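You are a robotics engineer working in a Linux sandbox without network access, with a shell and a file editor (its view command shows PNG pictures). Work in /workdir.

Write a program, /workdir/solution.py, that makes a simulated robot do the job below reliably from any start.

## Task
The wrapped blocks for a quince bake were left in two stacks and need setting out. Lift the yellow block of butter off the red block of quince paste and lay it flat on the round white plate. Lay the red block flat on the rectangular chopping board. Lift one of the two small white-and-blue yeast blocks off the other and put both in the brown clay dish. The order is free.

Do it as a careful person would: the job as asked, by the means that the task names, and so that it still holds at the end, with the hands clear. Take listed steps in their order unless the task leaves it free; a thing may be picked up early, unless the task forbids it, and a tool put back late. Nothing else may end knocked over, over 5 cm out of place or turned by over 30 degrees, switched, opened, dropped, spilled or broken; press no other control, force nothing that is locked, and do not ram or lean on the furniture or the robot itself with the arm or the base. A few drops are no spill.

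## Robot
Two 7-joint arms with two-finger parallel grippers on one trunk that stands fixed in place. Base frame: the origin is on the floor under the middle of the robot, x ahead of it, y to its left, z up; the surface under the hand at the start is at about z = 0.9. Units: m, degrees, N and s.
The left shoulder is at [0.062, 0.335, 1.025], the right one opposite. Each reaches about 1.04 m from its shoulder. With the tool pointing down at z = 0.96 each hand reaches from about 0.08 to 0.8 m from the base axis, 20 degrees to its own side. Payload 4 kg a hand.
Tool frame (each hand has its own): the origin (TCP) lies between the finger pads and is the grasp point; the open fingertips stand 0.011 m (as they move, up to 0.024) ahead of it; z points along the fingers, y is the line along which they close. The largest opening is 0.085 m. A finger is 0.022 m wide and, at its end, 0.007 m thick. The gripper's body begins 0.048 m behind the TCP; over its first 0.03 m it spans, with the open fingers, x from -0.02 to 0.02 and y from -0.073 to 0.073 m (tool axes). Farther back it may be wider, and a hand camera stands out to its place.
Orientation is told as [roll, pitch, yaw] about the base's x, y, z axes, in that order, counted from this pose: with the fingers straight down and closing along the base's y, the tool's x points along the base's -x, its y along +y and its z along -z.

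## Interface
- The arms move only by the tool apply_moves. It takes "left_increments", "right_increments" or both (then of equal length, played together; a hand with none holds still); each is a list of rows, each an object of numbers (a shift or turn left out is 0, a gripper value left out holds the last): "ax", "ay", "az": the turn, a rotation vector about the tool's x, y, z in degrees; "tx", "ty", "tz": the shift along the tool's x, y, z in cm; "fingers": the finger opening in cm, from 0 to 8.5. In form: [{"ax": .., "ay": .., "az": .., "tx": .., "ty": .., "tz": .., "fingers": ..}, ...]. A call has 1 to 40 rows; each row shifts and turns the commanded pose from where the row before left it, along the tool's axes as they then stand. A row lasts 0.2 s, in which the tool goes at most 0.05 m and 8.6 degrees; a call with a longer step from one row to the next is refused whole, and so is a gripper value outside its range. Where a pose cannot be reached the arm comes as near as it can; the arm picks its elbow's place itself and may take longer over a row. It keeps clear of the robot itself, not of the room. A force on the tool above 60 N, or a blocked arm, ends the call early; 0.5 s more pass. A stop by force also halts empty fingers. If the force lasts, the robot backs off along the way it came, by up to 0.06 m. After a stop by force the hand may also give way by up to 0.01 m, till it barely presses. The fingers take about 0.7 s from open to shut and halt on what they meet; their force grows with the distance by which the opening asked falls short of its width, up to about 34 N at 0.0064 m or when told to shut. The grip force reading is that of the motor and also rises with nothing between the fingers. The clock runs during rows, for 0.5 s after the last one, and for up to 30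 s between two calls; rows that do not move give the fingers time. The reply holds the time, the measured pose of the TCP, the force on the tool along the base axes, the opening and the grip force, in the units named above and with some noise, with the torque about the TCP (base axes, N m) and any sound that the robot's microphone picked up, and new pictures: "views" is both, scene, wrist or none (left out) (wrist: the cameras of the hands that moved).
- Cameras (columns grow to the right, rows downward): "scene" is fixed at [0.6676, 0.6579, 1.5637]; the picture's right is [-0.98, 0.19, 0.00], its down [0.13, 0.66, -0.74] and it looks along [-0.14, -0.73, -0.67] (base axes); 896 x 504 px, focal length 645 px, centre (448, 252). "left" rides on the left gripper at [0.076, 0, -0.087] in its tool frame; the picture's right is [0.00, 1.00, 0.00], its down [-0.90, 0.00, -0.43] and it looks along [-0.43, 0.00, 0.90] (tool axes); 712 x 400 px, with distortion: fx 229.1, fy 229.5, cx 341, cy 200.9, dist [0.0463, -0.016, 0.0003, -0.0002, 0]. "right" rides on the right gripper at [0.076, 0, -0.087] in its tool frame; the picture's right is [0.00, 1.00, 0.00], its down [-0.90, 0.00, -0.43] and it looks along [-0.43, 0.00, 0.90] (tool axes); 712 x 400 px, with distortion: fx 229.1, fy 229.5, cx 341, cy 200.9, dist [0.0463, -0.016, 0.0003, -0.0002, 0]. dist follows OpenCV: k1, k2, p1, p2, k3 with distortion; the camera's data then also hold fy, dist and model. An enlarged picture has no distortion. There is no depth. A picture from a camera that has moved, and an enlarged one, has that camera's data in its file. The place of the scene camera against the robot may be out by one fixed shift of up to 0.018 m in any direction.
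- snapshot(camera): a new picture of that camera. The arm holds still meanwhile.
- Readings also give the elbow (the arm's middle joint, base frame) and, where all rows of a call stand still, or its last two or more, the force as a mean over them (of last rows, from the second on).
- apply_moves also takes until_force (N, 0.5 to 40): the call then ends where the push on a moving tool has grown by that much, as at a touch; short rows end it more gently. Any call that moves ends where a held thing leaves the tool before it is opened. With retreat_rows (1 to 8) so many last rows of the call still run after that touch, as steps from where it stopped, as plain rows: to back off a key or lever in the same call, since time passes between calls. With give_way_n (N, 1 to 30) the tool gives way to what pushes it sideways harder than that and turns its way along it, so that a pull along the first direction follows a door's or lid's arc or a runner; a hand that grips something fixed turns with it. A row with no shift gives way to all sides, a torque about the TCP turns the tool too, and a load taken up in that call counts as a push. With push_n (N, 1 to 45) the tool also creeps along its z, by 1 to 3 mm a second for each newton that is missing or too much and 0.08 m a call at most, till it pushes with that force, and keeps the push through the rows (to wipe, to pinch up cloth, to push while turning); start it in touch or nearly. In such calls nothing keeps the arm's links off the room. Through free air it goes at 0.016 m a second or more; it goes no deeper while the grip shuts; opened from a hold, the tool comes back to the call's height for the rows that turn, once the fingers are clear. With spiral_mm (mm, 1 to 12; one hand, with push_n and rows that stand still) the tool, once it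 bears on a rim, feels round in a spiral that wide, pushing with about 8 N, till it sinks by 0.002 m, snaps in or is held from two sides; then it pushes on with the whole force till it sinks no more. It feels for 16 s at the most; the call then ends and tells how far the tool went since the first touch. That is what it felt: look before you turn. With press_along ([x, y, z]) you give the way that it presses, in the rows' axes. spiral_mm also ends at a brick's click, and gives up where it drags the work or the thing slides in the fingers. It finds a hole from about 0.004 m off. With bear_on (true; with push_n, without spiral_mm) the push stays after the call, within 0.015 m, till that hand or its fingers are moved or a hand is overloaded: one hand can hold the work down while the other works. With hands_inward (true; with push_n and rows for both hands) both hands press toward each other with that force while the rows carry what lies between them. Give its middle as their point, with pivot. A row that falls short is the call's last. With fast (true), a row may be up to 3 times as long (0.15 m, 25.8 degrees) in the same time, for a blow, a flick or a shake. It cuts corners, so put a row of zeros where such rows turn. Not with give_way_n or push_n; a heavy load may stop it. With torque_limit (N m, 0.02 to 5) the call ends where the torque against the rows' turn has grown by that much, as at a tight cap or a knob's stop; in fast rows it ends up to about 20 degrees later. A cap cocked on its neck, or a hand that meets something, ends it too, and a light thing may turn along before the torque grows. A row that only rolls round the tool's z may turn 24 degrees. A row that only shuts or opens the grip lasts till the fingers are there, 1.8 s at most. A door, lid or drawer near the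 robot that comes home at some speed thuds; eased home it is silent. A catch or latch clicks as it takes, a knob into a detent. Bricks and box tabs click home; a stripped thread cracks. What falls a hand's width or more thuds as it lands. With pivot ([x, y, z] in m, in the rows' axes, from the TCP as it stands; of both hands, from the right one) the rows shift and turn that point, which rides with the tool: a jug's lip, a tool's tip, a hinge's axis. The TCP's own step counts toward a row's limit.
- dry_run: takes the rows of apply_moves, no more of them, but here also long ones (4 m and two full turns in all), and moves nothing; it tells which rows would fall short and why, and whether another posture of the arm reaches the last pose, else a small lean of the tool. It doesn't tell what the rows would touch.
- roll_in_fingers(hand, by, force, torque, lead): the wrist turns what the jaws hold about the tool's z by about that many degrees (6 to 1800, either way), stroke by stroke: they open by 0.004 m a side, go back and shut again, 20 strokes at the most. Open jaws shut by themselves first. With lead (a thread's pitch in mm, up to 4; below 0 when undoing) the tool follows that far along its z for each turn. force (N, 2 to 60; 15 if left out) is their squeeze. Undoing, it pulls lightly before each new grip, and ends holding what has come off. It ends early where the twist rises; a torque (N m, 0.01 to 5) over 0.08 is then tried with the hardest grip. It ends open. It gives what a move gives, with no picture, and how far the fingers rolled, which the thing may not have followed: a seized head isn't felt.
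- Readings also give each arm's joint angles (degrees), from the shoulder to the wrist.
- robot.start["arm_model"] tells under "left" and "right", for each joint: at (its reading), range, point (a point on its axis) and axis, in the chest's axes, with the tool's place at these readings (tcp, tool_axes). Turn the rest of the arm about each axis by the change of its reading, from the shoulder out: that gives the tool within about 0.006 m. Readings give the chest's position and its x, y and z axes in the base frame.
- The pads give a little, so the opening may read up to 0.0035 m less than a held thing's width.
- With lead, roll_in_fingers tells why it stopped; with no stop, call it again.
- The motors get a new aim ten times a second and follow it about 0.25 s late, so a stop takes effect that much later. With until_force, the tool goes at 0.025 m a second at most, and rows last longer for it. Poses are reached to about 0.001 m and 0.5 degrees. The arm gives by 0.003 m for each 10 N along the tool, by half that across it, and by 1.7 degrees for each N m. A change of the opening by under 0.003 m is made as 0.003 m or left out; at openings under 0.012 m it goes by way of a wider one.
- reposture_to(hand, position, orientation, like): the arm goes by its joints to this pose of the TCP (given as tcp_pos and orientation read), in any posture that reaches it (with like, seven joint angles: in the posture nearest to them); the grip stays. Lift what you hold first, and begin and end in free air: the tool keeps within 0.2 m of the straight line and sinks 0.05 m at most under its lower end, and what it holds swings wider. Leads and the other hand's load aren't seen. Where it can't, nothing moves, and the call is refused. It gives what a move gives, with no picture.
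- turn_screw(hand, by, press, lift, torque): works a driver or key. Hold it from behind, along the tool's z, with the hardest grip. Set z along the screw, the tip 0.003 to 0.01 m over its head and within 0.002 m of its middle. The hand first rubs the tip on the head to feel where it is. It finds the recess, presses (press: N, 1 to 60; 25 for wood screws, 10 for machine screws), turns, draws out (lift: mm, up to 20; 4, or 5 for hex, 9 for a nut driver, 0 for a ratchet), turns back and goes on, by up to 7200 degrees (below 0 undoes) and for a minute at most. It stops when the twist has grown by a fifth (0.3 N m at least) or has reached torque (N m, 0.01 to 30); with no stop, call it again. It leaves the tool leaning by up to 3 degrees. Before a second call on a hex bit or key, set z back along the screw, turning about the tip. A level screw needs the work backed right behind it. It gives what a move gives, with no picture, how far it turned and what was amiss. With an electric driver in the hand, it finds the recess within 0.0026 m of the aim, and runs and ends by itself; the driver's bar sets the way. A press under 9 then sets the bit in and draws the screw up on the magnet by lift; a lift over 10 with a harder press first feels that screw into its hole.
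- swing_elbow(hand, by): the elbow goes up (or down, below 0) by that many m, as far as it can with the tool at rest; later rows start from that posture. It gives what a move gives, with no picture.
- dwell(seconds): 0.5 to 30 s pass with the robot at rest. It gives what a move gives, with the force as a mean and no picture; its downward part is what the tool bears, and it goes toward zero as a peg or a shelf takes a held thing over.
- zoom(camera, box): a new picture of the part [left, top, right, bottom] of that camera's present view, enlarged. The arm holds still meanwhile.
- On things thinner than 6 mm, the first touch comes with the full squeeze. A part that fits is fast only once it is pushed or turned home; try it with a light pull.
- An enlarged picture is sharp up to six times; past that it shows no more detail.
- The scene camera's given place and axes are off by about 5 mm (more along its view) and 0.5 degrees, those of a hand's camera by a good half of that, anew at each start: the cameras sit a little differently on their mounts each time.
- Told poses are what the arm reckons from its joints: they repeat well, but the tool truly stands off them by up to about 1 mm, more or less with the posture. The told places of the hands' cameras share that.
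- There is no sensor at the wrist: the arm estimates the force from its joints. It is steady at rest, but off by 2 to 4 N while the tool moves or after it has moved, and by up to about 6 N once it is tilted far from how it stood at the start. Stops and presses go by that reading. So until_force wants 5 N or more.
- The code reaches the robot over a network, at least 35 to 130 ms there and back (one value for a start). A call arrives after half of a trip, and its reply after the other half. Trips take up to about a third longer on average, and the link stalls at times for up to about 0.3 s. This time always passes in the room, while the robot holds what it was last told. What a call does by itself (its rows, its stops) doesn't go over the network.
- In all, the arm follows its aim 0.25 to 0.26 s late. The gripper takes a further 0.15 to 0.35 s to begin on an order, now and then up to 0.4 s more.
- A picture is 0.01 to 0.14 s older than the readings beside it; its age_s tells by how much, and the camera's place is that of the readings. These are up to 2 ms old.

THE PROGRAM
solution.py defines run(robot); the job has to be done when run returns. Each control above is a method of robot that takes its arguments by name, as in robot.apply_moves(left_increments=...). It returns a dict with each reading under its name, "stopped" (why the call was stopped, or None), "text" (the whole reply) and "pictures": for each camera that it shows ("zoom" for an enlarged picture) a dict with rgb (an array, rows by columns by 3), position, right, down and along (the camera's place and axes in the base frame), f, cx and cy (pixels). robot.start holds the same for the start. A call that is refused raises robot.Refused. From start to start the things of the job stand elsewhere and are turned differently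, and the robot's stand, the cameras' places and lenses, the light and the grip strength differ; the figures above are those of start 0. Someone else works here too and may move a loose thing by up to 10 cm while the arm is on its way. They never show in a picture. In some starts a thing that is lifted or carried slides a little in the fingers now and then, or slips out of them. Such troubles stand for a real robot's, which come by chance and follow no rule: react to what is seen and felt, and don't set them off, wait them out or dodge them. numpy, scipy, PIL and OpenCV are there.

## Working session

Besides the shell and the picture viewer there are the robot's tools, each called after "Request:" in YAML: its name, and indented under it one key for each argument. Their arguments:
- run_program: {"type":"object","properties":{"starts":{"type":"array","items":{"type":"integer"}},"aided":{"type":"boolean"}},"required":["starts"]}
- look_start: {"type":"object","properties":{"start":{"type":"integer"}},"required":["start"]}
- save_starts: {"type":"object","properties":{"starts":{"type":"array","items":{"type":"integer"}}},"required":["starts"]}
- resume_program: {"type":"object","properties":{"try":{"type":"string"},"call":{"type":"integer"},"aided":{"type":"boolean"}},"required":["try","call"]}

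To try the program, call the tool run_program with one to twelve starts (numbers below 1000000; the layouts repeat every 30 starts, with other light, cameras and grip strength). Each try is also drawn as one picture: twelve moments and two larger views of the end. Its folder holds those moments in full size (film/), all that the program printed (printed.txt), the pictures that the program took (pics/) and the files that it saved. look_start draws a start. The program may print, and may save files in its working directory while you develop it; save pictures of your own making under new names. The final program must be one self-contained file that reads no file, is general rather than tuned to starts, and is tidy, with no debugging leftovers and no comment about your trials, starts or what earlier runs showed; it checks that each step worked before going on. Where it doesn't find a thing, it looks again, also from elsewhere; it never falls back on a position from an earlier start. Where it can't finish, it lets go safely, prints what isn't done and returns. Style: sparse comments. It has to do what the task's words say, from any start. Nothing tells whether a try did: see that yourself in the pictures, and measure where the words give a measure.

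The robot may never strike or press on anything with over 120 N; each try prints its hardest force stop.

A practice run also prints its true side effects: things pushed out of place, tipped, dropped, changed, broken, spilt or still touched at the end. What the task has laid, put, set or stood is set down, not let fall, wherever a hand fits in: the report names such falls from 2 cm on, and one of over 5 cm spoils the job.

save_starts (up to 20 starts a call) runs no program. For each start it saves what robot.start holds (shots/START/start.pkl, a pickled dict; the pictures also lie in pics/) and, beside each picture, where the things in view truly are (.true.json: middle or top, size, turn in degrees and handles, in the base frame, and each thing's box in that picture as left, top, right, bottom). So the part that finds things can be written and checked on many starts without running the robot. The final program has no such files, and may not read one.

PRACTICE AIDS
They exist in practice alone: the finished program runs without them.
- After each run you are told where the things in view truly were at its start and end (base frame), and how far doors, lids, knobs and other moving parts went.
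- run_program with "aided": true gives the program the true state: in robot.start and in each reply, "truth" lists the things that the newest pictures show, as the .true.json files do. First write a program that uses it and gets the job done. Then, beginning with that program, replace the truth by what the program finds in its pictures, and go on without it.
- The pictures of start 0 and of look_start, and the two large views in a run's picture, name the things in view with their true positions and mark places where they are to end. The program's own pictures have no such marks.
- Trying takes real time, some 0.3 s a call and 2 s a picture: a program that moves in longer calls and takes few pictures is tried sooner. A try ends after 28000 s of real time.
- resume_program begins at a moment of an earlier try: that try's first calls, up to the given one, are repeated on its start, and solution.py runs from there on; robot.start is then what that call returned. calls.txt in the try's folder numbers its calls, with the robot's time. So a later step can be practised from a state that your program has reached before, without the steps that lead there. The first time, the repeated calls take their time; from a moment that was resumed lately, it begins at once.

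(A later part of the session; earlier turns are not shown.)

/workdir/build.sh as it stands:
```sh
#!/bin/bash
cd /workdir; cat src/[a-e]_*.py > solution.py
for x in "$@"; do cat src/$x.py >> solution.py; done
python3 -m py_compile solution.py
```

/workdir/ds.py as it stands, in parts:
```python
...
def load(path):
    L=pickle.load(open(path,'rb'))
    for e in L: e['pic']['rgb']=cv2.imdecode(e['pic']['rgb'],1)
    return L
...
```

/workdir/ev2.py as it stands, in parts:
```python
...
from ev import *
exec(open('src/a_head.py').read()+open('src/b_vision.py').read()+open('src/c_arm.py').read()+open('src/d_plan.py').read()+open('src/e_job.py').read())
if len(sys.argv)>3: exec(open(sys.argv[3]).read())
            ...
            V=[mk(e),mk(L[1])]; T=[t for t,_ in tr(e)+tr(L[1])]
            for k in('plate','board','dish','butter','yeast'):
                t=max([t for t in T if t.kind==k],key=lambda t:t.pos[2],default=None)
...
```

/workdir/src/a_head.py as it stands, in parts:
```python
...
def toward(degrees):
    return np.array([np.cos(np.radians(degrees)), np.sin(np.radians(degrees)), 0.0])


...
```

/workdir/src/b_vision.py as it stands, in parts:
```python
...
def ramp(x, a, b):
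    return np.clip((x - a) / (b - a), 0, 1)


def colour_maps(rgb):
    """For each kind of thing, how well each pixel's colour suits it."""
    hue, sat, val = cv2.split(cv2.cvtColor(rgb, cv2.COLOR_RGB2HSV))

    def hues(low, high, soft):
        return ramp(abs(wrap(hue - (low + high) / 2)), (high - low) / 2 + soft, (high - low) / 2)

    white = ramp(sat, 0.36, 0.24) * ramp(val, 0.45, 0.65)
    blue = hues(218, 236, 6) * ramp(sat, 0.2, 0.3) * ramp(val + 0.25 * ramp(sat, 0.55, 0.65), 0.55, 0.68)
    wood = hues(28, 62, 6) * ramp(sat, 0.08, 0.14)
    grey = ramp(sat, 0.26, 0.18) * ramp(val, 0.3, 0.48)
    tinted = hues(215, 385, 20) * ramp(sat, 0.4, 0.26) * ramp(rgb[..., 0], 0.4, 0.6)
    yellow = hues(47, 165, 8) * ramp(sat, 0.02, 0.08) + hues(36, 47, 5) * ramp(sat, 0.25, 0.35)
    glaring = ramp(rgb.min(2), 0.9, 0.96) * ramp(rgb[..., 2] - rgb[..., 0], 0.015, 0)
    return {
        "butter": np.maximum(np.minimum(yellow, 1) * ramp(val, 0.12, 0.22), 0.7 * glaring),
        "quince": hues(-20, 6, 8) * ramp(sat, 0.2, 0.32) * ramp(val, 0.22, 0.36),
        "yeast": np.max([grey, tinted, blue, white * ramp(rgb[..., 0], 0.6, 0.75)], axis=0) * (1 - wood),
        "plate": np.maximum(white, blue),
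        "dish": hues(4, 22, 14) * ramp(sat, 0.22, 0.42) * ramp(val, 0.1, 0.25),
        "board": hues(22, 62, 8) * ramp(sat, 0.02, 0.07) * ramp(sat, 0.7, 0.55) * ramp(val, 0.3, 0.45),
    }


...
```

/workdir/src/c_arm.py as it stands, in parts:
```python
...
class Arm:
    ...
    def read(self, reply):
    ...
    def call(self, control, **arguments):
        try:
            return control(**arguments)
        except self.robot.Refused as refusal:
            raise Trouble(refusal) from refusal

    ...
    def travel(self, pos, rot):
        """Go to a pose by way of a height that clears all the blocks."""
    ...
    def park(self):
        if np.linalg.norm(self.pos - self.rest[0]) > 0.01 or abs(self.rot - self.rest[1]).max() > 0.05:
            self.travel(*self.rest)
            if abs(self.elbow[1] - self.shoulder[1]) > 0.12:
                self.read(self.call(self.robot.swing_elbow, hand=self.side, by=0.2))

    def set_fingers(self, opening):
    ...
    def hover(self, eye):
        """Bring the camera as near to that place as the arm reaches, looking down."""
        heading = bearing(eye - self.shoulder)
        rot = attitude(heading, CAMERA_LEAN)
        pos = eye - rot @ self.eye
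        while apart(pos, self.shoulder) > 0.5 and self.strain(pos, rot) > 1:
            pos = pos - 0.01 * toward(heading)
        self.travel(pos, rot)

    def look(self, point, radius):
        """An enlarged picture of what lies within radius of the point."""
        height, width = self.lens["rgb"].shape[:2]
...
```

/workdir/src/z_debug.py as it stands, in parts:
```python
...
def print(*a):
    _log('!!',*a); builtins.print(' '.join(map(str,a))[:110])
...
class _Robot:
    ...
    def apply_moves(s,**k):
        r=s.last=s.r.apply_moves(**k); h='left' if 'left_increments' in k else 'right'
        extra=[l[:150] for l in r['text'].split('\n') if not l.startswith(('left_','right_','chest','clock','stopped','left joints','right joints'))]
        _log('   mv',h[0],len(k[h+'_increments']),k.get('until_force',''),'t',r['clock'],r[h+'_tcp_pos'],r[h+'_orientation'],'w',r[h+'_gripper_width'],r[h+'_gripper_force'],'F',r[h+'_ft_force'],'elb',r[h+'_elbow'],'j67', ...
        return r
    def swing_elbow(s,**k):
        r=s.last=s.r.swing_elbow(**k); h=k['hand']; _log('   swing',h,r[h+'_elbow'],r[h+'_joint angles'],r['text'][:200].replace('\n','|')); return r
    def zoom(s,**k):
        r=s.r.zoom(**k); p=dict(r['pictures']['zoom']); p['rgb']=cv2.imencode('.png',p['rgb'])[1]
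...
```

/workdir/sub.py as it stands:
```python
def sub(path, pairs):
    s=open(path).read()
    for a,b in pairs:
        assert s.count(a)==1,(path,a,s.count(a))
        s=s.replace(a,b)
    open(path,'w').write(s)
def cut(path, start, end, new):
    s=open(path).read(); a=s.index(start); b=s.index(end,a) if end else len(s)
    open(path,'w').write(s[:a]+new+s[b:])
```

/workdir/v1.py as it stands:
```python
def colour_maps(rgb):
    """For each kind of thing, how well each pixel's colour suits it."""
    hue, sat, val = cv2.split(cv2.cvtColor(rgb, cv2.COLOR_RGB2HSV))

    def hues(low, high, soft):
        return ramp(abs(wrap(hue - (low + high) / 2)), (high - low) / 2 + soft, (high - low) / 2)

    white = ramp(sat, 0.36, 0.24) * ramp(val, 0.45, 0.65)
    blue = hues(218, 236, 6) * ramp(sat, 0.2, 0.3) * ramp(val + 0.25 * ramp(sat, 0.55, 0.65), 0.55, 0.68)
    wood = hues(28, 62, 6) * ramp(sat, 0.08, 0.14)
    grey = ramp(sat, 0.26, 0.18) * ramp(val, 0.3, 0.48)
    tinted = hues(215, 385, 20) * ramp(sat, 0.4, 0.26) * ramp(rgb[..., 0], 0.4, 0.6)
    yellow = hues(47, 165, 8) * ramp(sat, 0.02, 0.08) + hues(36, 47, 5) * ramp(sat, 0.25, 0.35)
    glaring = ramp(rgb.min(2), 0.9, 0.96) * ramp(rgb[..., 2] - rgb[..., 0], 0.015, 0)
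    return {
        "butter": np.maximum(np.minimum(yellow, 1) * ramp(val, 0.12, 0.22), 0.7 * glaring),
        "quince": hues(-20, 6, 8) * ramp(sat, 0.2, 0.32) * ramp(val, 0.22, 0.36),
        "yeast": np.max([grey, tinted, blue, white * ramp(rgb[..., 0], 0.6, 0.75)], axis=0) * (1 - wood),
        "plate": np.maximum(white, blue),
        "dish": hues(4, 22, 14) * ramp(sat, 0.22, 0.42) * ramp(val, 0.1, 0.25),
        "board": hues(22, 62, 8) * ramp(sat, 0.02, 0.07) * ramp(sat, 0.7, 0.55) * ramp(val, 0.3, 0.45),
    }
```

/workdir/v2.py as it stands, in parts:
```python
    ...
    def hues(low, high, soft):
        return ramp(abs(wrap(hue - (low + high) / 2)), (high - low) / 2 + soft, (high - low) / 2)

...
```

View /workdir/pics/a.png

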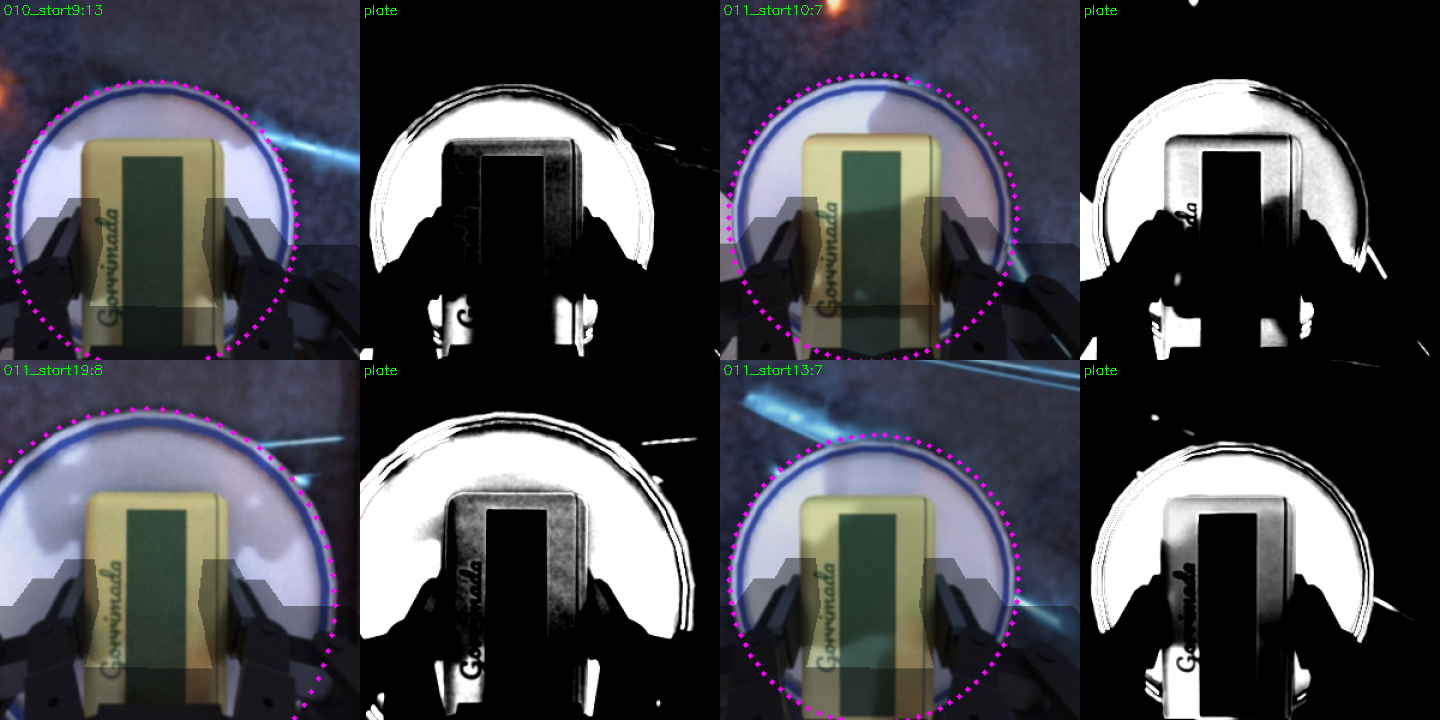

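```bash
cd /workdir && for v in b e f; do python3 - $v <<'E'
import sys
s=open('v1.py').read()
b='np.max([white, grey, hues(218, 236, 6) * ramp(sat, 0.2, 0.3) * ramp(val + sat, 0.8, 0.95)],axis=0)'
new={'b':b,'e':'cv2.morphologyEx(%s,cv2.MORPH_CLOSE,np.ones((9,9)))'%b,
'f':'cv2.morphologyEx(np.max([white,grey,blue],axis=0),cv2.MORPH_CLOSE,np.ones((13,13)))'}[sys.argv[1]]
open('v2.py','w').write(s.replace('np.maximum(white, blue)',new))
E
echo == $v; python3 ev3.py '009*,010*,011*' plate v2.py | tail -8; sed "s/for k in('plate','board','dish','butter','yeast')/for k in('plate',)/" ev2.py > ev2p.py; python3 ev2p.py '009*,010*,011*' s v2.py | grep -v "no truth"; done
```

```text
== b
('plate', False) 100 mean [-0.92 -0.11  0.95] sd [1.58 1.57 0.03] min [-3.63 -3.26  0.86] max [2.66 2.23 0.98]
('plate', True) 92 mean [-0.54 -0.27  0.96] sd [1.68 1.68 0.02] min [-3.22 -3.35  0.91] max [3.39 2.49 0.99]
('survey', 'plate') 13 mean [2.8  2.5  0.93 0.23] max [4.67 2.5  0.98 0.29] minmatch 0.81
== e
('plate', False) 100 mean [-0.98 -0.12  0.92] sd [1.57 1.59 0.04] min [-3.56 -3.29  0.82] max [2.47 2.18 0.98]
('plate', True) 92 mean [-0.55 -0.28  0.95] sd [1.66 1.7  0.03] min [-3.1  -3.32  0.89] max [3.25 2.49 0.99]
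('survey', 'plate') 13 mean [2.81 2.5  0.88 0.22] max [4.62 2.5  0.97 0.25] minmatch 0.73
== f
('plate', False) 100 mean [-0.94 -0.13  0.94] sd [1.55 1.57 0.03] min [-3.47 -3.32  0.88] max [2.26 2.24 0.99]
('plate', True) 92 mean [-0.56 -0.3   0.96] sd [1.71 1.68 0.02] min [-3.28 -3.38  0.89] max [3.61 2.35 0.99]
('survey', 'plate') 13 mean [2.87 2.5  0.89 0.22] max [4.65 2.5  0.97 0.24] minmatch 0.72
```

```bash
cd /workdir && python3 - <<'E'
from sub import *
sub('src/b_vision.py',[('''"plate": np.maximum(white, blue),''','''"plate": np.max([white, grey, blue * ramp(val + sat, 0.8, 0.95)], axis=0),'''),
('''    blue = hues(218, 236, 6) * ramp(sat, 0.2, 0.3) * ramp(val + 0.25 * ramp(sat, 0.55, 0.65), 0.55, 0.68)
''','''    blue = hues(218, 236, 6) * ramp(sat, 0.2, 0.3)
    ink = blue * ramp(val + 0.25 * ramp(sat, 0.55, 0.65), 0.55, 0.68)
'''),("np.max([grey, tinted, blue, white","np.max([grey, tinted, ink, white")])
E
grep -h "swing" runs/011*/log.txt | cut -c1-200; for s in 0 10 16; do echo == $s; grep -v "cpu\|   mv\|cand" runs/011_start$s/log.txt | grep -B5 -A9 '!! quince' | cut -c1-140; done | head -90; grep -h "locate " runs/011*/log.txt | grep -v "tilt0 yaw" | cut -c1-140
```

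```text
   swing right [-0.089, -0.189, 1.3921] [-45.0, -29.2, 1.0, 94.4, -30.8, 92.1, 50.6] clock: 12.4|left_tcp_pos: [0.3, 0.3496, 1.2801]|left_orientation: [-0.1, 37.9, 168.0]|left_ft_force: [0.3, 1.1, 0.4
   swing right [-0.0491, -0.1511, 1.3899] [-60.1, -29.8, -2.2, 95.5, -37.2, 97.1, 59.4] clock: 173.9|left_tcp_pos: [0.2975, 0.3485, 1.2769]|left_orientation: [-0.6, 38.4, 167.9]|left_ft_force: [-0.2, 
   swing right [-0.137, -0.258, 1.3902] [-21.5, -30.0, 6.8, 94.4, -20.0, 85.4, 36.4] clock: 158.3|left_tcp_pos: [0.2997, 0.3489, 1.2788]|left_orientation: [0.0, 38.1, 168.0]|left_ft_force: [-3.8, 0.0,
   swing left [-0.0221, 0.139, 1.3901] [-68.2, -29.6, -4.7, 94.4, -39.9, 100.8, 63.1] clock: 6.7|left_tcp_pos: [0.2999, 0.3504, 1.28]|left_orientation: [-0.2, 38.1, 167.9]|left_ft_force: [0.4, 0.3, -1
   swing left [-0.167, 0.378, 1.376] [-163.6, 33.7, -161.8, 94.6, 1.0, 80.2, 14.5] clock: 84.7|left_tcp_pos: [0.2992, 0.351, 1.2783]|left_orientation: [0.2, 38.3, 168.1]|left_ft_force: [-0.5, 0.5, 1.2
   swing right [-0.164, -0.3562, 1.3798] [-168.9, 32.6, -162.3, 94.0, -2.5, 81.0, 18.7] clock: 149.9|left_tcp_pos: [0.2992, 0.351, 1.2785]|left_orientation: [0.2, 38.3, 168.1]|left_ft_force: [0.9, 0.6
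   swing left [-0.0881, 0.1872, 1.392] [-45.5, -29.3, 0.8, 94.5, -31.2, 92.1, 50.7] clock: 6.7|left_tcp_pos: [0.2999, 0.3496, 1.2799]|left_orientation: [-0.1, 38.0, 168.0]|left_ft_force: [1.5, -2.1, -
   swing left [-0.0521, 0.1601, 1.393] [-58.2, -28.9, -1.9, 94.8, -36.5, 96.6, 58.3] clock: 90.6|left_tcp_pos: [0.3006, 0.3525, 1.278]|left_orientation: [0.5, 38.2, 168.2]|left_ft_force: [-0.2, 1.0, -
   swing right [-0.1651, -0.4028, 1.3732] [-157.8, 34.3, -161.6, 94.6, 5.0, 80.2, 9.4] clock: 157.0|left_tcp_pos: [0.3003, 0.3523, 1.2782]|left_orientation: [0.5, 38.2, 168.2]|left_ft_force: [-0.7, -1
   swing left [0.0029, 0.128, 1.39] [-75.7, -29.8, -6.5, 94.3, -42.5, 104.2, 66.7] clock: 6.6|left_tcp_pos: [0.3002, 0.35, 1.2801]|left_orientation: [0.2, 38.1, 168.2]|left_ft_force: [-0.4, -0.8, 0.0]
   swing left [0.006, 0.1251, 1.3882] [-76.7, -30.2, -6.7, 94.3, -42.6, 104.7, 67.4] clock: 73.7|left_tcp_pos: [0.2986, 0.349, 1.2799]|left_orientation: [-0.3, 37.9, 167.8]|left_ft_force: [0.5, -0.9, 
   swing right [-0.1069, -0.207, 1.391] [-37.9, -29.5, 3.0, 94.7, -28.0, 89.8, 46.6] clock: 135.5|left_tcp_pos: [0.2987, 0.3491, 1.2798]|left_orientation: [-0.3, 37.9, 167.8]|left_ft_force: [0.4, -0.9
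   swing left [-0.1661, 0.378, 1.3771] [-163.6, 33.4, -162.3, 94.3, 1.4, 80.4, 13.8] clock: 9.4|left_tcp_pos: [0.2999, 0.3501, 1.2796]|left_orientation: [-0.1, 38.1, 168.1]|left_ft_force: [-1.7, 0.4, 
   swing left [-0.164, 0.3429, 1.3811] [-172.0, 32.4, -163.8, 94.1, -3.6, 81.1, 19.8] clock: 114.9|left_tcp_pos: [0.2993, 0.3484, 1.2808]|left_orientation: [-0.3, 38.1, 168.1]|left_ft_force: [-2.2, 0.
   swing left [-0.1661, 0.368, 1.378] [-165.9, 33.1, -162.7, 94.1, -0.2, 80.8, 15.7] clock: 154.8|left_tcp_pos: [0.2987, 0.3483, 1.2806]|left_orientation: [-0.1, 38.1, 167.8]|left_ft_force: [-1.3, 0.2
   swing left [-0.091, 0.1899, 1.3921] [-44.4, -29.3, 1.2, 94.6, -30.8, 91.7, 50.2] clock: 6.6|left_tcp_pos: [0.3001, 0.35, 1.2797]|left_orientation: [-0.1, 38.1, 167.9]|left_ft_force: [3.2, -2.5, 0.6
   swing right [0.008, -0.1251, 1.3889] [-77.1, -30.0, -7.0, 94.3, -42.8, 104.7, 67.6] clock: 13.3|left_tcp_pos: [0.3001, 0.35, 1.2796]|left_orientation: [-0.1, 38.1, 167.9]|left_ft_force: [1.6, -1.5,
   swing left [0.0141, 0.1218, 1.388] [-79.1, -30.2, -7.4, 94.5, -43.6, 105.5, 68.3] clock: 79.1|left_tcp_pos: [0.3007, 0.3491, 1.2795]|left_orientation: [0.0, 38.1, 168.2]|left_ft_force: [2.2, -1.0, 
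   swing right [0.011, -0.1219, 1.387] [-78.1, -30.4, -6.9, 94.7, -43.1, 105.2, 68.3] clock: 138.3|left_tcp_pos: [0.3001, 0.3488, 1.2797]|left_orientation: [0.0, 38.1, 168.2]|left_ft_force: [2.7, -0.6
   swing left [-0.1079, 0.212, 1.392] [-36.4, -29.3, 3.4, 94.4, -27.5, 89.4, 45.8] clock: 6.6|left_tcp_pos: [0.3002, 0.3505, 1.2805]|left_orientation: [0.3, 38.1, 168.0]|left_ft_force: [-4.2, -1.1, 0.
   swing right [-0.042, -0.15, 1.3909] [-61.9, -29.4, -3.3, 94.3, -37.6, 98.2, 59.6] clock: 13.3|left_tcp_pos: [0.3002, 0.3505, 1.2805]|left_orientation: [0.3, 38.1, 168.0]|left_ft_force: [-3.3, -0.4,
   swing left [-0.1689, 0.397, 1.372] [-159.3, 34.7, -162.5, 95.3, 4.4, 79.8, 10.1] clock: 85.5|left_tcp_pos: [0.2972, 0.348, 1.2766]|left_orientation: [-0.3, 38.4, 167.9]|left_ft_force: [-4.2, -1.4, 
   swing right [-0.0031, -0.1259, 1.387] [-74.3, -30.4, -6.0, 94.9, -42.0, 103.4, 65.9] clock: 144.9|left_tcp_pos: [0.2972, 0.3479, 1.2767]|left_orientation: [-0.3, 38.5, 167.9]|left_ft_force: [-4.5, 
== 0
   pic 11 ['locate'] [108, 16, 490, 231]
   pic 12 ['locate'] [150, 77, 531, 291]
   locate  quince [0.5783 0.0921 0.925 ] up2 tilt0 yaw-0 m0.97 | err [-1.7  2.1  0. ] true yaw0 tilt0 
>> pick ['quince']
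   pic 13 ['seen_by'] [136, 94, 542, 322]
!! quince: it is not where it was
   pic 14 ['locate'] [110, 19, 490, 233]
   pic 15 ['locate'] [149, 76, 530, 290]
   pic 16 ['locate'] [192, 20, 573, 234]
   pic 17 ['locate'] [148, 74, 532, 290]
   locate  quince [0.4813 0.0697 0.925 ] up2 tilt0 yaw0 m0.94 | err [-1.7  1.7  0. ] true yaw0 tilt0 
>> pick ['quince']
   pic 18 ['seen_by'] [136, 95, 541, 322]
   seen_by  quince [0.4811 0.0688 0.925 ] up2 tilt0 yaw0 m0.99 | err [-1.9  0.8  0. ] true yaw0 tilt0 ['trim', -2.6, 0.0]
   pic 19 ['seen_by'] [48, 72, 631, 400]
   seen_by  quince [0.4811 0.0687 0.925 ] up2 tilt0 yaw0 m0.98 | err [-1.9  0.7  0. ] true yaw0 tilt0 ['trim', -2.8, 0.0]
   pic 20 ['remember'] [0, 7, 698, 400]
>> put ['quince']
!! quince: stopped in row 13 (left hand): the held thing left the tool; the commanded pose is now the measured one
   pic 21 ['locate'] [112, 18, 491, 231]
   pic 22 ['locate'] [148, 75, 530, 290]
   pic 23 ['locate'] [110, 18, 492, 233]
   pic 24 ['locate'] [150, 76, 531, 290]
   refit True board [0.8084 0.0923 0.9085] up2 tilt0 yaw90 m0.97 | err [-1.6  2.3 -0.5] true yaw-90 tilt0 
   locate  quince [0.6789 0.085  0.9366] up2 tilt13 yaw0 m0.96 | err [-2.1  3.  -0.4] true yaw0 tilt13 
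>> pick ['quince']
   pic 25 ['seen_by'] [165, 95, 515, 292]
   seen_by  quince [0.6782 0.0842 0.9366] up2 tilt13 yaw-0 m0.97 | err [-2.8  2.2 -0.4] true yaw0 tilt13 ['trim', -3.3, 0.0]
== 10
   pic 11 ['locate'] [109, 20, 490, 234]
   pic 12 ['locate'] [150, 77, 532, 291]
   locate  quince [0.5499 0.1564 0.925 ] up2 tilt0 yaw-0 m0.98 | err [-0.1 -0.6  0. ] true yaw0 tilt0 
>> pick ['quince']
   pic 13 ['seen_by'] [132, 94, 550, 329]
!! quince: it is not where it was
   pic 14 ['locate'] [109, 17, 490, 231]
   pic 15 ['locate'] [150, 76, 532, 291]
   pic 16 ['locate'] [108, 19, 489, 233]
   pic 17 ['locate'] [150, 77, 532, 291]
   locate  quince [0.4866 0.1076 0.925 ] up2 tilt0 yaw3 m0.97 | err [-0.4 -0.4  0. ] true yaw3 tilt0 
>> pick ['quince']
   pic 18 ['seen_by'] [132, 94, 550, 329]
   seen_by  quince [0.4869 0.1081 0.925 ] up2 tilt0 yaw3 m0.99 | err [-0.1  0.1  0. ] true yaw3 tilt0 ['trim', -3.5, 0.0]
   pic 19 ['seen_by'] [35, 55, 648, 400]
== 16
   pic 11 ['locate'] [193, 20, 573, 234]
   pic 12 ['locate'] [149, 76, 531, 290]
   locate  quince [0.5504 0.0797 0.925 ] up2 tilt0 yaw-0 m0.95 | err [ 0.4 -0.3  0. ] true yaw0 tilt0 
>> pick ['quince']
   pic 13 ['seen_by'] [130, 91, 551, 328]
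!! quince: it is not where it was
   pic 14 ['locate'] [191, 18, 572, 232]
   pic 15 ['locate'] [151, 77, 532, 291]
   pic 16 ['locate'] [109, 19, 489, 233]
   pic 17 ['locate'] [151, 75, 531, 289]
   locate  quince [0.5099 0.129  0.925 ] up2 tilt0 yaw-1 m0.95 | err [0.9 0.  0. ] true yaw-1 tilt0 
>> pick ['quince']
   pic 18 ['seen_by'] [132, 93, 552, 328]
   seen_by  quince [0.5095 0.1291 0.925 ] up2 tilt0 yaw-1 m0.98 | err [0.5 0.1 0. ] true yaw-1 tilt0 ['trim', -3.9, 0.0]
   pic 19 ['seen_by'] [37, 56, 648, 400]
   locate  quince [0.6789 0.085  0.9366] up2 tilt13 yaw0 m0.96 | err [-2.1  3.  -0.4] true yaw0 tilt13 
   locate  yeast [ 0.5346 -0.3768  0.9242] up2 tilt8 yaw100 m0.91 | err [ 0.6 -0.8  1.2] true yaw-80 tilt0 
   locate  yeast [ 0.6293 -0.2599  0.9286] up0 tilt20 yaw90 m0.83 | err [-0.7  0.1  5.6] true yaw180 tilt0 
```

```bash
cd /workdir && python3 - <<'E'
import glob,re,numpy as np
np.set_printoptions(precision=2,suppress=True)
for f in sorted(glob.glob('runs/01[01]*/log.txt')):
    E=[];J=[]
    for l in open(f):
        m=re.search(r'mv (.).*elb (\[.*?\]) j67 (\[.*?\])',l)
        if m: e=eval(m[2]); E.append([e[0],e[1]*(1 if m[1]=='l' else -1),e[2]]); J.append(eval(m[3]))
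    E=np.array(E);J=np.array(J); print(f[5:-8].ljust(12),E.min(0),E.max(0),J.min(0),J.max(0))
E
python3 -c "
import pickle;s=pickle.load(open('shots/0/start.pkl','rb'));print([j['range'] for j in s['arm_model']['left']['joints']] if 'joints' in s['arm_model']['left'] else s['arm_model']['left'])"
```

```text
010_start0   [-0.15  0.19  1.3 ] [0.37 0.45 1.45] [ 26.8 -81.1] [92.1 54.3]
010_start1   [-0.14  0.14  1.3 ] [0.36 0.35 1.45] [ 27.7 -91.2] [94.3 96.2]
010_start12  [-0.15  0.16  1.27] [0.39 0.41 1.44] [  28.6 -102.8] [91.4 51.7]
010_start14  [-0.16 -0.06  1.16] [0.3  0.42 1.45] [ 29.4 -26.9] [104.1 124.6]
010_start15  [-0.14  0.05  1.31] [0.34 0.6  1.45] [ 21.6 -34.7] [100.7  98.7]
010_start17  [-0.16  0.2   1.33] [0.35 0.41 1.45] [ 26.  -61.6] [89.7 96.8]
010_start3   [0.   0.61 1.33] [0.   0.61 1.33] [ 99.5 -38.5] [ 99.5 -38.5]
010_start7   [-0.16  0.1   1.28] [0.33 0.51 1.44] [ 21.6 -27.3] [94.2 61.6]
010_start8   [-0.16  0.04  1.22] [0.29 0.49 1.45] [ 22.  -70.3] [96.1 57.5]
010_start9   [-0.1  -0.07  1.15] [0.34 0.24 1.44] [42.7  4.6] [104.1 107.3]
011_start0   [-0.13  0.02  1.25] [0.37 0.45 1.45] [  22.9 -103.1] [97.  59.4]
011_start10  [-0.17  0.17  1.31] [0.35 0.47 1.45] [ 23.2 -64. ] [82.4 86.7]
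011_start13  [-0.15  0.26  1.39] [0.25 0.43 1.45] [ 32.5 -25.4] [85.3 63.7]
011_start15  [-0.14  0.04  1.31] [0.34 0.54 1.44] [ 20.8 -35.1] [100.7 105.4]
011_start16  [-0.15  0.03  1.23] [0.38 0.56 1.45] [ 27.7 -56.8] [ 96.5 106.5]
011_start18  [-0.15 -0.08  1.13] [0.34 0.39 1.45] [ 31.7 -67.9] [104.6 109.5]
011_start19  [-0.16  0.23  1.29] [0.39 0.39 1.45] [ 21.2 -49.6] [ 87.3 104.9]
011_start2   [-0.16  0.24  1.33] [0.35 0.44 1.45] [ 23.7 -48.4] [86.5 80.9]
011_start3   [-0.16  0.05  1.27] [0.26 0.61 1.45] [ 20.8 -44.6] [99.5 70.5]
011_start4   [-0.09 -0.07  1.16] [0.34 0.19 1.42] [49.5  8.6] [105.4 100.3]
011_start6   [-0.14 -0.03  1.24] [0.36 0.5  1.44] [ 18.9 -19.3] [103.3  65.9]
{'at': [19.18, 1.01, -10.57, 80.02, 0.19, 98.98, 150.26], 'range': [[-175.0, 175.0], [-126.0, 126.0], [-175.0, 175.0], [2.0, 145.0], [-175.0, 175.0], [-117.0, 117.0], [-175.0, 175.0]], 'point': [[0.06, 0.33, -0.1284], [0.0618, 0.3351, 0.0], [0.0674, 0.3399, 0.2103], [0.0677, 0.3331, 0.4207], [0.2433, 0.2255, 0.4533], [0.3341, 0.1735, 0.4698], [0.334, 0.1733, 0.3024]], 'axis': [[0.0, 0.0, -1.0], [0.3286, 0.9445, 0.0], [0.0167, -0.0058, 0.9998], [0.4962, 0.8682, -0.0032], [0.8578, -0.4897, 0.1561], [0.4958, 0.8684, 0.0], [0.0, 0.0, -1.0]], 'slides': [False, False, False, False, False, False, False], 'tcp': [0.334, 0.1733, 0.1603], 'tool_axes': [[-1.0, -0.0003, 0.0], [-0.0003, 1.0, 0.0], [0.0, 0.0, -1.0]]}
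```

```bash
cd /workdir && python3 - <<'E'
from sub import *
sub('src/c_arm.py',[("""            if abs(self.elbow[1] - self.shoulder[1]) > 0.12:
                self.read(self.call(self.robot.swing_elbow, hand=self.side, by=0.2))
""",""),
('''        """Bring the camera as near to that place as the arm reaches, looking down."""''','''        """Bring the camera as near to that place as the arm reaches, looking down, with the elbow up."""'''),
("""            pos = pos - 0.01 * toward(heading)
        self.travel(pos, rot)
""","""            pos = pos - 0.01 * toward(heading)
        self.travel(pos, rot)
        if abs((self.elbow - self.shoulder) @ toward(heading + 90)) > 0.16:
            self.read(self.call(self.robot.swing_elbow, hand=self.side, by=0.25))
""")])
sub('src/z_debug.py',[("r['text'][:200].replace('\\n','|')","r['clock'],r[h+'_tcp_pos']")])
E
./build.sh z_debug
```

```text
(no output)
```

Request:
run_program:
  starts: [13,34,39,44,48,35]
  aided: true

```text
start 13: the program ran to its end; ended at 138 s after 112 calls; force stops 0; side effects: none; picture: runs/012_start13/film.png
truly, at the start (base frame, m): butter pack middle [0.46, 0.09, 0.97], turned -90.0 degrees; dessert plate top [0.548, 0.379, 0.904], turned 97.0 degrees; quince paste pack middle [0.46, 0.09, 0.925], turned 0.0 degrees; wooden board middle [0.695, 0.068, 0.909], turned -15.0 degrees; yeast pack middle [0.46, -0.07, 0.952], turned -90.0 degrees; clay dish top [0.459, -0.287, 0.906], turned -54.0 degrees; yeast pack middle [0.46, -0.07, 0.917], turned -90.0 degrees; clay dish middle [0.459, -0.287, 0.921], turned -54.0 degrees; dessert plate middle [0.548, 0.379, 0.91], turned 97.0 degrees
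truly, at the end (base frame, m): butter pack middle [0.547, 0.38, 0.929], turned 15.0 degrees; dessert plate top [0.548, 0.379, 0.904], turned 97.0 degrees; quince paste pack middle [0.696, 0.068, 0.943], turned -15.0 degrees; wooden board middle [0.695, 0.068, 0.909], turned -15.0 degrees; yeast pack middle [0.482, -0.293, 0.923], turned -100.0 degrees; clay dish top [0.459, -0.287, 0.906], turned -54.0 degrees; yeast pack middle [0.437, -0.285, 0.923], turned -100.0 degrees; clay dish middle [0.459, -0.287, 0.921], turned -54.0 degrees; dessert plate middle [0.548, 0.379, 0.91], turned 97.0 degrees
truly, parts that move: wide top drawer slides from 0 (shut) to 400 (open) mm: 0 at the start, 0 to 0 on the way, 0 at the end; soap pump slides from 0 (shut) to 18 (open) mm: -0 at the start, -0 to -0 on the way, -0 at the end; wide middle drawer slides from 0 (shut) to 400 (open) mm: 0 at the start, 0 to 0 on the way, 0 at the end
All four blocks are set out.

start 34: the program ran to its end; ended at 155 s after 122 calls; force stops 0; side effects: none; picture: runs/012_start34/film.png
truly, at the start (base frame, m): butter pack middle [0.493, -0.01, 0.97], turned -90.0 degrees; dessert plate top [0.506, 0.338, 0.904], turned 8.0 degrees; quince paste pack middle [0.493, -0.01, 0.925], turned 0.0 degrees; wooden board middle [0.753, 0.198, 0.909], turned -83.0 degrees; yeast pack middle [0.493, -0.17, 0.952], turned -90.0 degrees; clay dish top [0.532, -0.343, 0.906], turned 41.0 degrees; yeast pack middle [0.493, -0.17, 0.917], turned -90.0 degrees; dessert plate middle [0.506, 0.338, 0.91], turned 8.0 degrees; clay dish middle [0.532, -0.343, 0.921], turned 41.0 degrees; soap pump middle [0.847, -0.25, 1.054], slid to -0.0 (shut 0.0, open 0.018); wide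 top drawer middle [0.659, 0.245, 0.734], slid to 0.0 (shut 0.0, open 0.4)
truly, at the end (base frame, m): butter pack middle [0.506, 0.34, 0.926], turned -15.0 degrees; dessert plate top [0.506, 0.338, 0.904], turned 8.0 degrees; quince paste pack middle [0.753, 0.202, 0.943], turned 7.0 degrees; wooden board middle [0.753, 0.198, 0.909], turned -83.0 degrees; yeast pack middle [0.554, -0.342, 0.923], turned -80.0 degrees; clay dish top [0.532, -0.343, 0.906], turned 41.0 degrees; yeast pack middle [0.507, -0.35, 0.923], turned -80.0 degrees; dessert plate middle [0.506, 0.338, 0.91], turned 8.0 degrees; clay dish middle [0.532, -0.343, 0.921], turned 41.0 degrees
truly, parts that move: soap pump slides from 0 (shut) to 18 (open) mm: -0 at the start, -0 to -0 on the way, -0 at the end; wide top drawer slides from 0 (shut) to 400 (open) mm: 0 at the start, 0 to 0 on the way, 0 at the end; front right burner knob turns from 0 (shut) to 170 (open) degrees: 0 at the start, 0 to 0 on the way, 0 at the end; wide middle drawer slides from 0 (shut) to 400 (open) mm: 0 at the start, 0 to 0 on the way, 0 at the end; water filter lever turns from 0 (shut) to 80 (open) degrees: 0 at the start, 0 to 0 on the way, 0 at the end
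quince: it is not where it was
All four blocks are set out.

start 39: the program ran to its end; ended at 146 s after 108 calls; force stops 0; side effects: none; picture: runs/012_start39/film.png
truly, at the start (base frame, m): butter pack middle [0.55, 0.073, 0.97], turned -90.0 degrees; dessert plate top [0.523, 0.437, 0.904], turned 56.0 degrees; quince paste pack middle [0.55, 0.073, 0.925], turned 0.0 degrees; wooden board middle [0.78, 0.073, 0.909], turned -90.0 degrees; yeast pack middle [0.55, -0.087, 0.952], turned -90.0 degrees; clay dish top [0.71, -0.329, 0.906], turned -176.0 degrees; yeast pack middle [0.55, -0.087, 0.917], turned -90.0 degrees; dessert plate middle [0.523, 0.437, 0.91], turned 56.0 degrees
truly, at the end (base frame, m): butter pack middle [0.523, 0.437, 0.929], turned 0.0 degrees; dessert plate top [0.523, 0.437, 0.904], turned 56.0 degrees; quince paste pack middle [0.78, 0.075, 0.943], turned 0.0 degrees; wooden board middle [0.78, 0.073, 0.909], turned -90.0 degrees; yeast pack middle [0.73, -0.327, 0.923], turned -90.0 degrees; clay dish top [0.71, -0.329, 0.906], turned -176.0 degrees; yeast pack middle [0.683, -0.327, 0.923], turned -90.0 degrees; dessert plate middle [0.523, 0.437, 0.91], turned 56.0 degrees
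truly, parts that move: wide top drawer slides from 0 (shut) to 400 (open) mm: 0 at the start, 0 to 0 on the way, 0 at the end; soap pump slides from 0 (shut) to 18 (open) mm: -0 at the start, -0 to -0 on the way, -0 at the end; front right burner knob turns from 0 (shut) to 170 (open) degrees: 0 at the start, 0 to 0 on the way, 0 at the end; wide middle drawer slides from 0 (shut) to 400 (open) mm: 0 at the start, 0 to 0 on the way, 0 at the end; water filter lever turns from 0 (shut) to 80 (open) degrees: 0 at the start, 0 to 0 on the way, 0 at the end; tap lever turns from 0 (shut) to 28 (open) degrees: -0 at the start, -0 to -0 on the way, -0 at the end
All four blocks are set out.

start 44: the program ran to its end; ended at 141 s after 110 calls; force stops 0; side effects: none; picture: runs/012_start44/film.png
truly, at the start (base frame, m): butter pack middle [0.45, 0.191, 0.97], turned -90.0 degrees; dessert plate top [0.423, 0.461, 0.904], turned -30.0 degrees; quince paste pack middle [0.45, 0.191, 0.925], turned 0.0 degrees; wooden board middle [0.68, 0.191, 0.909], turned -90.0 degrees; yeast pack middle [0.45, 0.031, 0.952], turned -90.0 degrees; clay dish top [0.61, -0.14, 0.906], turned -82.0 degrees; yeast pack middle [0.45, 0.031, 0.917], turned -90.0 degrees; dessert plate middle [0.423, 0.461, 0.91], turned -30.0 degrees; clay dish middle [0.61, -0.14, 0.921], turned -82.0 degrees; serving spoon middle [0.624, 0.582, 1.066], turned -119.0 degrees; nylon turner middle [0.607, 0.613, 1.035], turned -179.0 degrees; soap pump middle [0.804, -0.049, 1.054], slid to -0.0 (shut 0.0, open 0.018)
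truly, at the end (base frame, m): butter pack middle [0.425, 0.461, 0.927], turned 0.0 degrees; dessert plate top [0.423, 0.461, 0.904], turned -30.0 degrees; quince paste pack middle [0.681, 0.19, 0.943], turned 0.0 degrees; wooden board middle [0.68, 0.191, 0.909], turned -90.0 degrees; yeast pack middle [0.631, -0.133, 0.923], turned -170.0 degrees; clay dish top [0.61, -0.14, 0.906], turned -82.0 degrees; yeast pack middle [0.583, -0.141, 0.923], turned -171.0 degrees; dessert plate middle [0.423, 0.461, 0.91], turned -30.0 degrees
truly, parts that move: soap pump slides from 0 (shut) to 18 (open) mm: -0 at the start, -0 to -0 on the way, -0 at the end; wide top drawer slides from 0 (shut) to 400 (open) mm: 0 at the start, 0 to 0 on the way, 0 at the end; front right burner knob turns from 0 (shut) to 170 (open) degrees: 0 at the start, 0 to 0 on the way, 0 at the end; wide middle drawer slides from 0 (shut) to 400 (open) mm: 0 at the start, 0 to 0 on the way, 0 at the end
All four blocks are set out.

start 48: the program ran to its end; ended at 412 s after 348 calls; force stops 0; side effects: quince paste pack broken; picture: runs/012_start48/film.png
truly, at the start (base frame, m): butter pack middle [0.5, 0.002, 0.97], turned -90.0 degrees; dessert plate top [0.623, 0.375, 0.904], turned -80.0 degrees; quince paste pack middle [0.5, 0.002, 0.925], turned 0.0 degrees; wooden board middle [0.68, 0.107, 0.909], turned -88.0 degrees; yeast pack middle [0.5, -0.158, 0.952], turned -90.0 degrees; clay dish top [0.694, -0.263, 0.906], turned -131.0 degrees; yeast pack middle [0.5, -0.158, 0.917], turned -90.0 degrees; clay dish middle [0.694, -0.263, 0.921], turned -131.0 degrees; dessert plate middle [0.623, 0.375, 0.91], turned -80.0 degrees; soap pump middle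 [0.854, -0.238, 1.054], slid to -0.0 (shut 0.0, open 0.018)
truly, at the end (base frame, m): butter pack middle [0.622, 0.376, 0.929], turned 0.0 degrees; dessert plate top [0.623, 0.375, 0.904], turned -80.0 degrees; quince paste pack middle [0.452, 0.037, 0.925], turned 0.0 degrees; wooden board middle [0.68, 0.107, 0.909], turned -88.0 degrees; yeast pack middle [0.717, -0.26, 0.923], turned -90.0 degrees; clay dish top [0.694, -0.263, 0.906], turned -131.0 degrees; yeast pack middle [0.668, -0.26, 0.923], turned -90.0 degrees
truly, parts that move: soap pump slides from 0 (shut) to 18 (open) mm: -0 at the start, -0 to -0 on the way, -0 at the end; wide top drawer slides from 0 (shut) to 400 (open) mm: 0 at the start, 0 to 0 on the way, 0 at the end; wide middle drawer slides from 0 (shut) to 400 (open) mm: 0 at the start, 0 to 0 on the way, 0 at the end; water filter lever turns from 0 (shut) to 80 (open) degrees: 0 at the start, 0 to 0 on the way, 0 at the end; tap lever turns from 0 (shut) to 28 (open) degrees: -0 at the start, -0 to -0 on the way, -0 at the end; tap temperature collar turns from 0 (shut) to 60 (open) degrees: 0 at the start, 0 to 0 on the way, 0 at the end
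quince: it is not where it was
quince: the fingers did not close on it
quince: it has moved
quince: the fingers did not close on it
quince: the fingers did not close on it
quince: the fingers did not close on it
quince: the left arm fell short
quince: it has moved
quince: the left arm fell short
quince: the fingers did not close on it
quince: the left arm fell short
quince: the fingers did not close on it
quince: it has moved
quince: it has moved
Not set out: quince

start 35: the program ran to its end; ended at 636 s after 534 calls; force stops 0; side effects: butter pack broken; picture: runs/012_start35/film.png
truly, at the start (base frame, m): butter pack middle [0.5, 0.107, 0.97], turned -90.0 degrees; dessert plate top [0.661, 0.397, 0.904], turned 135.0 degrees; quince paste pack middle [0.5, 0.107, 0.925], turned 0.0 degrees; wooden board middle [0.73, 0.107, 0.909], turned -90.0 degrees; yeast pack middle [0.5, -0.053, 0.952], turned -90.0 degrees; clay dish top [0.46, -0.238, 0.906], turned 79.0 degrees; yeast pack middle [0.5, -0.053, 0.917], turned -90.0 degrees; clay dish middle [0.46, -0.238, 0.921], turned 79.0 degrees; dessert plate middle [0.661, 0.397, 0.91], turned 135.0 degrees
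truly, at the end (base frame, m): butter pack middle [0.496, 0.107, 0.97], turned -89.0 degrees; dessert plate top [0.661, 0.397, 0.904], turned 135.0 degrees; quince paste pack middle [0.5, 0.107, 0.925], turned 0.0 degrees; wooden board middle [0.73, 0.107, 0.909], turned -90.0 degrees; yeast pack middle [0.479, -0.227, 0.923], turned -60.0 degrees; clay dish top [0.46, -0.238, 0.906], turned 79.0 degrees; yeast pack middle [0.437, -0.25, 0.923], turned -150.0 degrees; clay dish middle [0.46, -0.238, 0.921], turned 79.0 degrees
truly, parts that move: wide top drawer slides from 0 (shut) to 400 (open) mm: 0 at the start, 0 to 0 on the way, 0 at the end; soap pump slides from 0 (shut) to 18 (open) mm: -0 at the start, -0 to -0 on the way, -0 at the end; front right burner knob turns from 0 (shut) to 170 (open) degrees: 0 at the start, 0 to 0 on the way, 0 at the end
butter: the fingers did not close on it
butter: the fingers did not close on it
butter: there is no room to grip it
butter: there is no room to grip it
butter: there is no room to grip it
butter: there is no room to grip it
butter: it has moved
quince: there is no room to grip it
quince: there is no room to grip it
quince: there is no room to grip it
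quince: there is no room to grip it
quince: there is no room to grip it
quince: there is no room to grip it
quince: there is no room to grip it
second yeast: it is not where it was
second yeast: stopped in row 15 (right hand): the held thing left the tool; the commanded pose is now the meas
butter: there is no room to grip it
butter: there is no room to grip it
butter: there is no room to grip it
butter: the butter is not to be seen
butter: the butter is not to be seen
quince: the left arm fell short
quince: the left arm fell short
quince: the quince is not to be seen
quince: the left arm fell short
quince: the left arm fell short
quince: the left arm fell short
quince: the left arm fell short
quince: the left arm fell short
Not set out: butter, quince
```

```bash
cd /workdir; grep -v "cpu\|cand" runs/012_start35/log.txt | sed -n '/>> set_out/,$p' | head -48 | sed 's/elb.*j67 \[[^]]*\]//' | cut -c1-200
```

```text
>> set_out ['butter']
   mv l 8  t 16.8 [0.3839, 0.1314, 1.0788] [0.0, 24.7, 147.3] w 0.0851 0.1 F [-1.8, 2.7, 0.3]   
   swing left [-0.0218, 0.2751, 1.434] [-38.6, -12.9, -54.3, 111.2, -21.2, 53.5, 24.6] 18.4 [0.3843, 0.1313, 1.0791]
   pic 2 ['locate'] [100, 12, 492, 232]
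   mv l 2  t 19.7 [0.4534, 0.1308, 1.0793] [0.0, 24.9, 152.4] w 0.0851 0.0 F [-0.5, 1.5, 0.5]   
   pic 3 ['locate'] [144, 73, 534, 293]
   locate  butter [0.5005 0.1069 0.97  ] up2 tilt0 yaw90 m0.94 | err [ 0.5 -0.1  0. ] true yaw-90 tilt0 
>> pick ['butter']
   mv l 1  t 21.0 [0.4538, 0.1313, 1.0796] [-0.1, 25.0, 152.5] w 0.0851 0.1 F [-0.2, 1.2, 0.3]   
   mv l 9  t 23.3 [0.4996, 0.1289, 1.0199] [-0.1, 25.1, 90.3] w 0.0851 0.0 F [-0.8, 2.4, 0.9]   
   pic 4 ['seen_by'] [121, 93, 554, 336]
   seen_by  butter [0.4991 0.1073 0.97  ] up2 tilt0 yaw91 m0.99 | err [-0.9  0.3  0. ] true yaw-90 tilt0 ['trim', 0.5, 0.0]
   mv l 1  t 24.1 [0.4996, 0.1278, 1.0179] [-0.1, 25.1, 90.4] w 0.0851 0.0 F [-0.6, 3.4, 1.3]   
   mv l 10 8 t 26.7 [0.4982, 0.1084, 0.9759] [0.3, 24.9, 91.1] w 0.0851 0.1 F [0.7, 2.0, 2.3]   
   pic 5 ['seen_by'] [39, 65, 634, 400]
   seen_by  butter [0.499 0.107 0.97 ] up2 tilt0 yaw90 m0.99 | err [-1.  0.  0.] true yaw-90 tilt0 ['trim', -0.6, 0.0]
   mv l 1  t 28.7 [0.4982, 0.1088, 0.976] [0.3, 24.8, 91.1] w 0.0585 10.5 F [-0.5, 2.2, 2.1]   
   mv l 1  t 30.5 [0.4981, 0.1091, 0.9761] [0.3, 24.7, 91.1] w 0.0566 15.9 F [0.2, 1.5, 2.3]   
   mv l 1  t 31.8 [0.4981, 0.1092, 0.9763] [0.3, 24.7, 91.1] w 0.0543 20.8 F [-0.4, 2.3, 3.3]   
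!! butter: the fingers did not close on it
   mv l 21 6 t 32.9 [0.498, 0.1085, 0.9743] [0.3, 24.7, 91.1] w 0.0543 17.3 F [-0.7, 3.2, 3.7]  stopped in row 3 (left hand): the force on the tool changed by as much 
   mv l 1  t 34.0 [0.4981, 0.1084, 0.9755] [0.3, 24.7, 91.1] w 0.0673 0.1 F [-0.6, 1.6, 1.1]   
   mv l 4  t 35.4 [0.4982, 0.1345, 1.03] [0.3, 24.7, 91.1] w 0.0673 0.1 F [-1.8, 2.0, -0.2]   
   mv l 1  t 36.5 [0.4983, 0.1345, 1.0298] [0.3, 24.7, 91.1] w 0.0851 0.1 F [-1.7, 2.4, -0.4]   
   mv l 9  t 39.0 [0.3876, 0.1304, 1.078] [0.1, 25.4, 147.4] w 0.0851 0.0 F [-2.0, 2.1, -0.4]   
   pic 6 ['locate'] [102, 14, 492, 233]
   mv l 2  t 40.1 [0.4567, 0.1301, 1.0777] [0.3, 24.5, 152.8] w 0.0851 0.2 F [-0.4, 1.6, 1.2]   
   pic 7 ['locate'] [145, 73, 535, 292]
   locate  butter [0.499  0.1062 0.97  ] up2 tilt0 yaw91 m0.81 | err [ 1.  -0.8  0. ] true yaw-89 tilt0 
>> pick ['butter']
   mv l 1  t 41.3 [0.4565, 0.1297, 1.0778] [0.3, 24.6, 152.8] w 0.0851 0.0 F [0.1, 1.3, 1.5]   
   mv l 9  t 43.9 [0.4988, 0.1278, 1.0204] [-0.3, 24.7, 90.4] w 0.0851 0.0 F [-1.1, 3.2, 1.4]   
   pic 8 ['seen_by'] [123, 93, 555, 335]
   seen_by  butter [0.4963 0.107  0.97  ] up2 tilt0 yaw91 m0.82 | err [-1.7 -0.   0. ] true yaw-89 tilt0 ['trim', -4.6, 0.0]
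   mv l 1  t 44.8 [0.4957, 0.1274, 1.0182] [0.1, 25.3, 91.2] w 0.0851 0.1 F [-1.3, 3.5, 0.5]   
   mv l 10 8 t 47.3 [0.4956, 0.109, 0.9754] [0.3, 24.7, 91.7] w 0.0851 0.0 F [-0.9, 5.4, 0.6]   
   pic 9 ['seen_by'] [38, 64, 636, 400]
   seen_by  butter [0.4967 0.1052 0.97  ] up2 tilt0 yaw91 m0.99 | err [-1.3 -1.8  0. ] true yaw-89 tilt0 ['trim', -7.3, 0.0]
   mv l 1  t 48.7 [0.4964, 0.1091, 0.9756] [-0.3, 24.7, 91.4] w 0.0555 4.4 F [-2.2, 5.2, 0.7]   
   mv l 1  t 49.6 [0.4963, 0.1092, 0.9755] [-0.3, 24.6, 91.4] w 0.0547 11.7 F [-2.4, 5.3, 0.5]   
   mv l 1  t 50.6 [0.4962, 0.1092, 0.9754] [-0.3, 24.6, 91.4] w 0.0543 15.5 F [-1.8, 4.5, 0.2]   
   mv l 1  t 53.5 [0.4962, 0.109, 0.9761] [-0.3, 24.6, 91.4] w 0.0513 17.3 F [-1.7, 4.4, -0.2]   ['heard: crack']
!! butter: the fingers did not close on it
   mv l 21 6 t 54.8 [0.4967, 0.1096, 0.9738] [-0.3, 24.6, 91.4] w 0.0513 18.1 F [-2.0, 5.6, 1.9]  stopped in row 4 (left hand): the force on the tool changed by as much 
   mv l 1  t 56.3 [0.4967, 0.1096, 0.9736] [-0.3, 24.6, 91.4] w 0.0638 0.1 F [-2.0, 4.4, 0.4]   
   mv l 5  t 58.6 [0.4954, 0.1338, 1.0273] [-0.3, 24.6, 91.4] w 0.0638 0.1 F [-0.9, 1.6, -0.1]   
   mv l 1  t 59.8 [0.4954, 0.1338, 1.0273] [-0.3, 24.6, 91.4] w 0.0847 0.2 F [-0.7, 1.6, -0.2]   
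   mv l 9  t 62.7 [0.3878, 0.1291, 1.0786] [0.2, 24.9, 147.4] w 0.0847 0.0 F [-1.3, 2.2, 0.8]   
```

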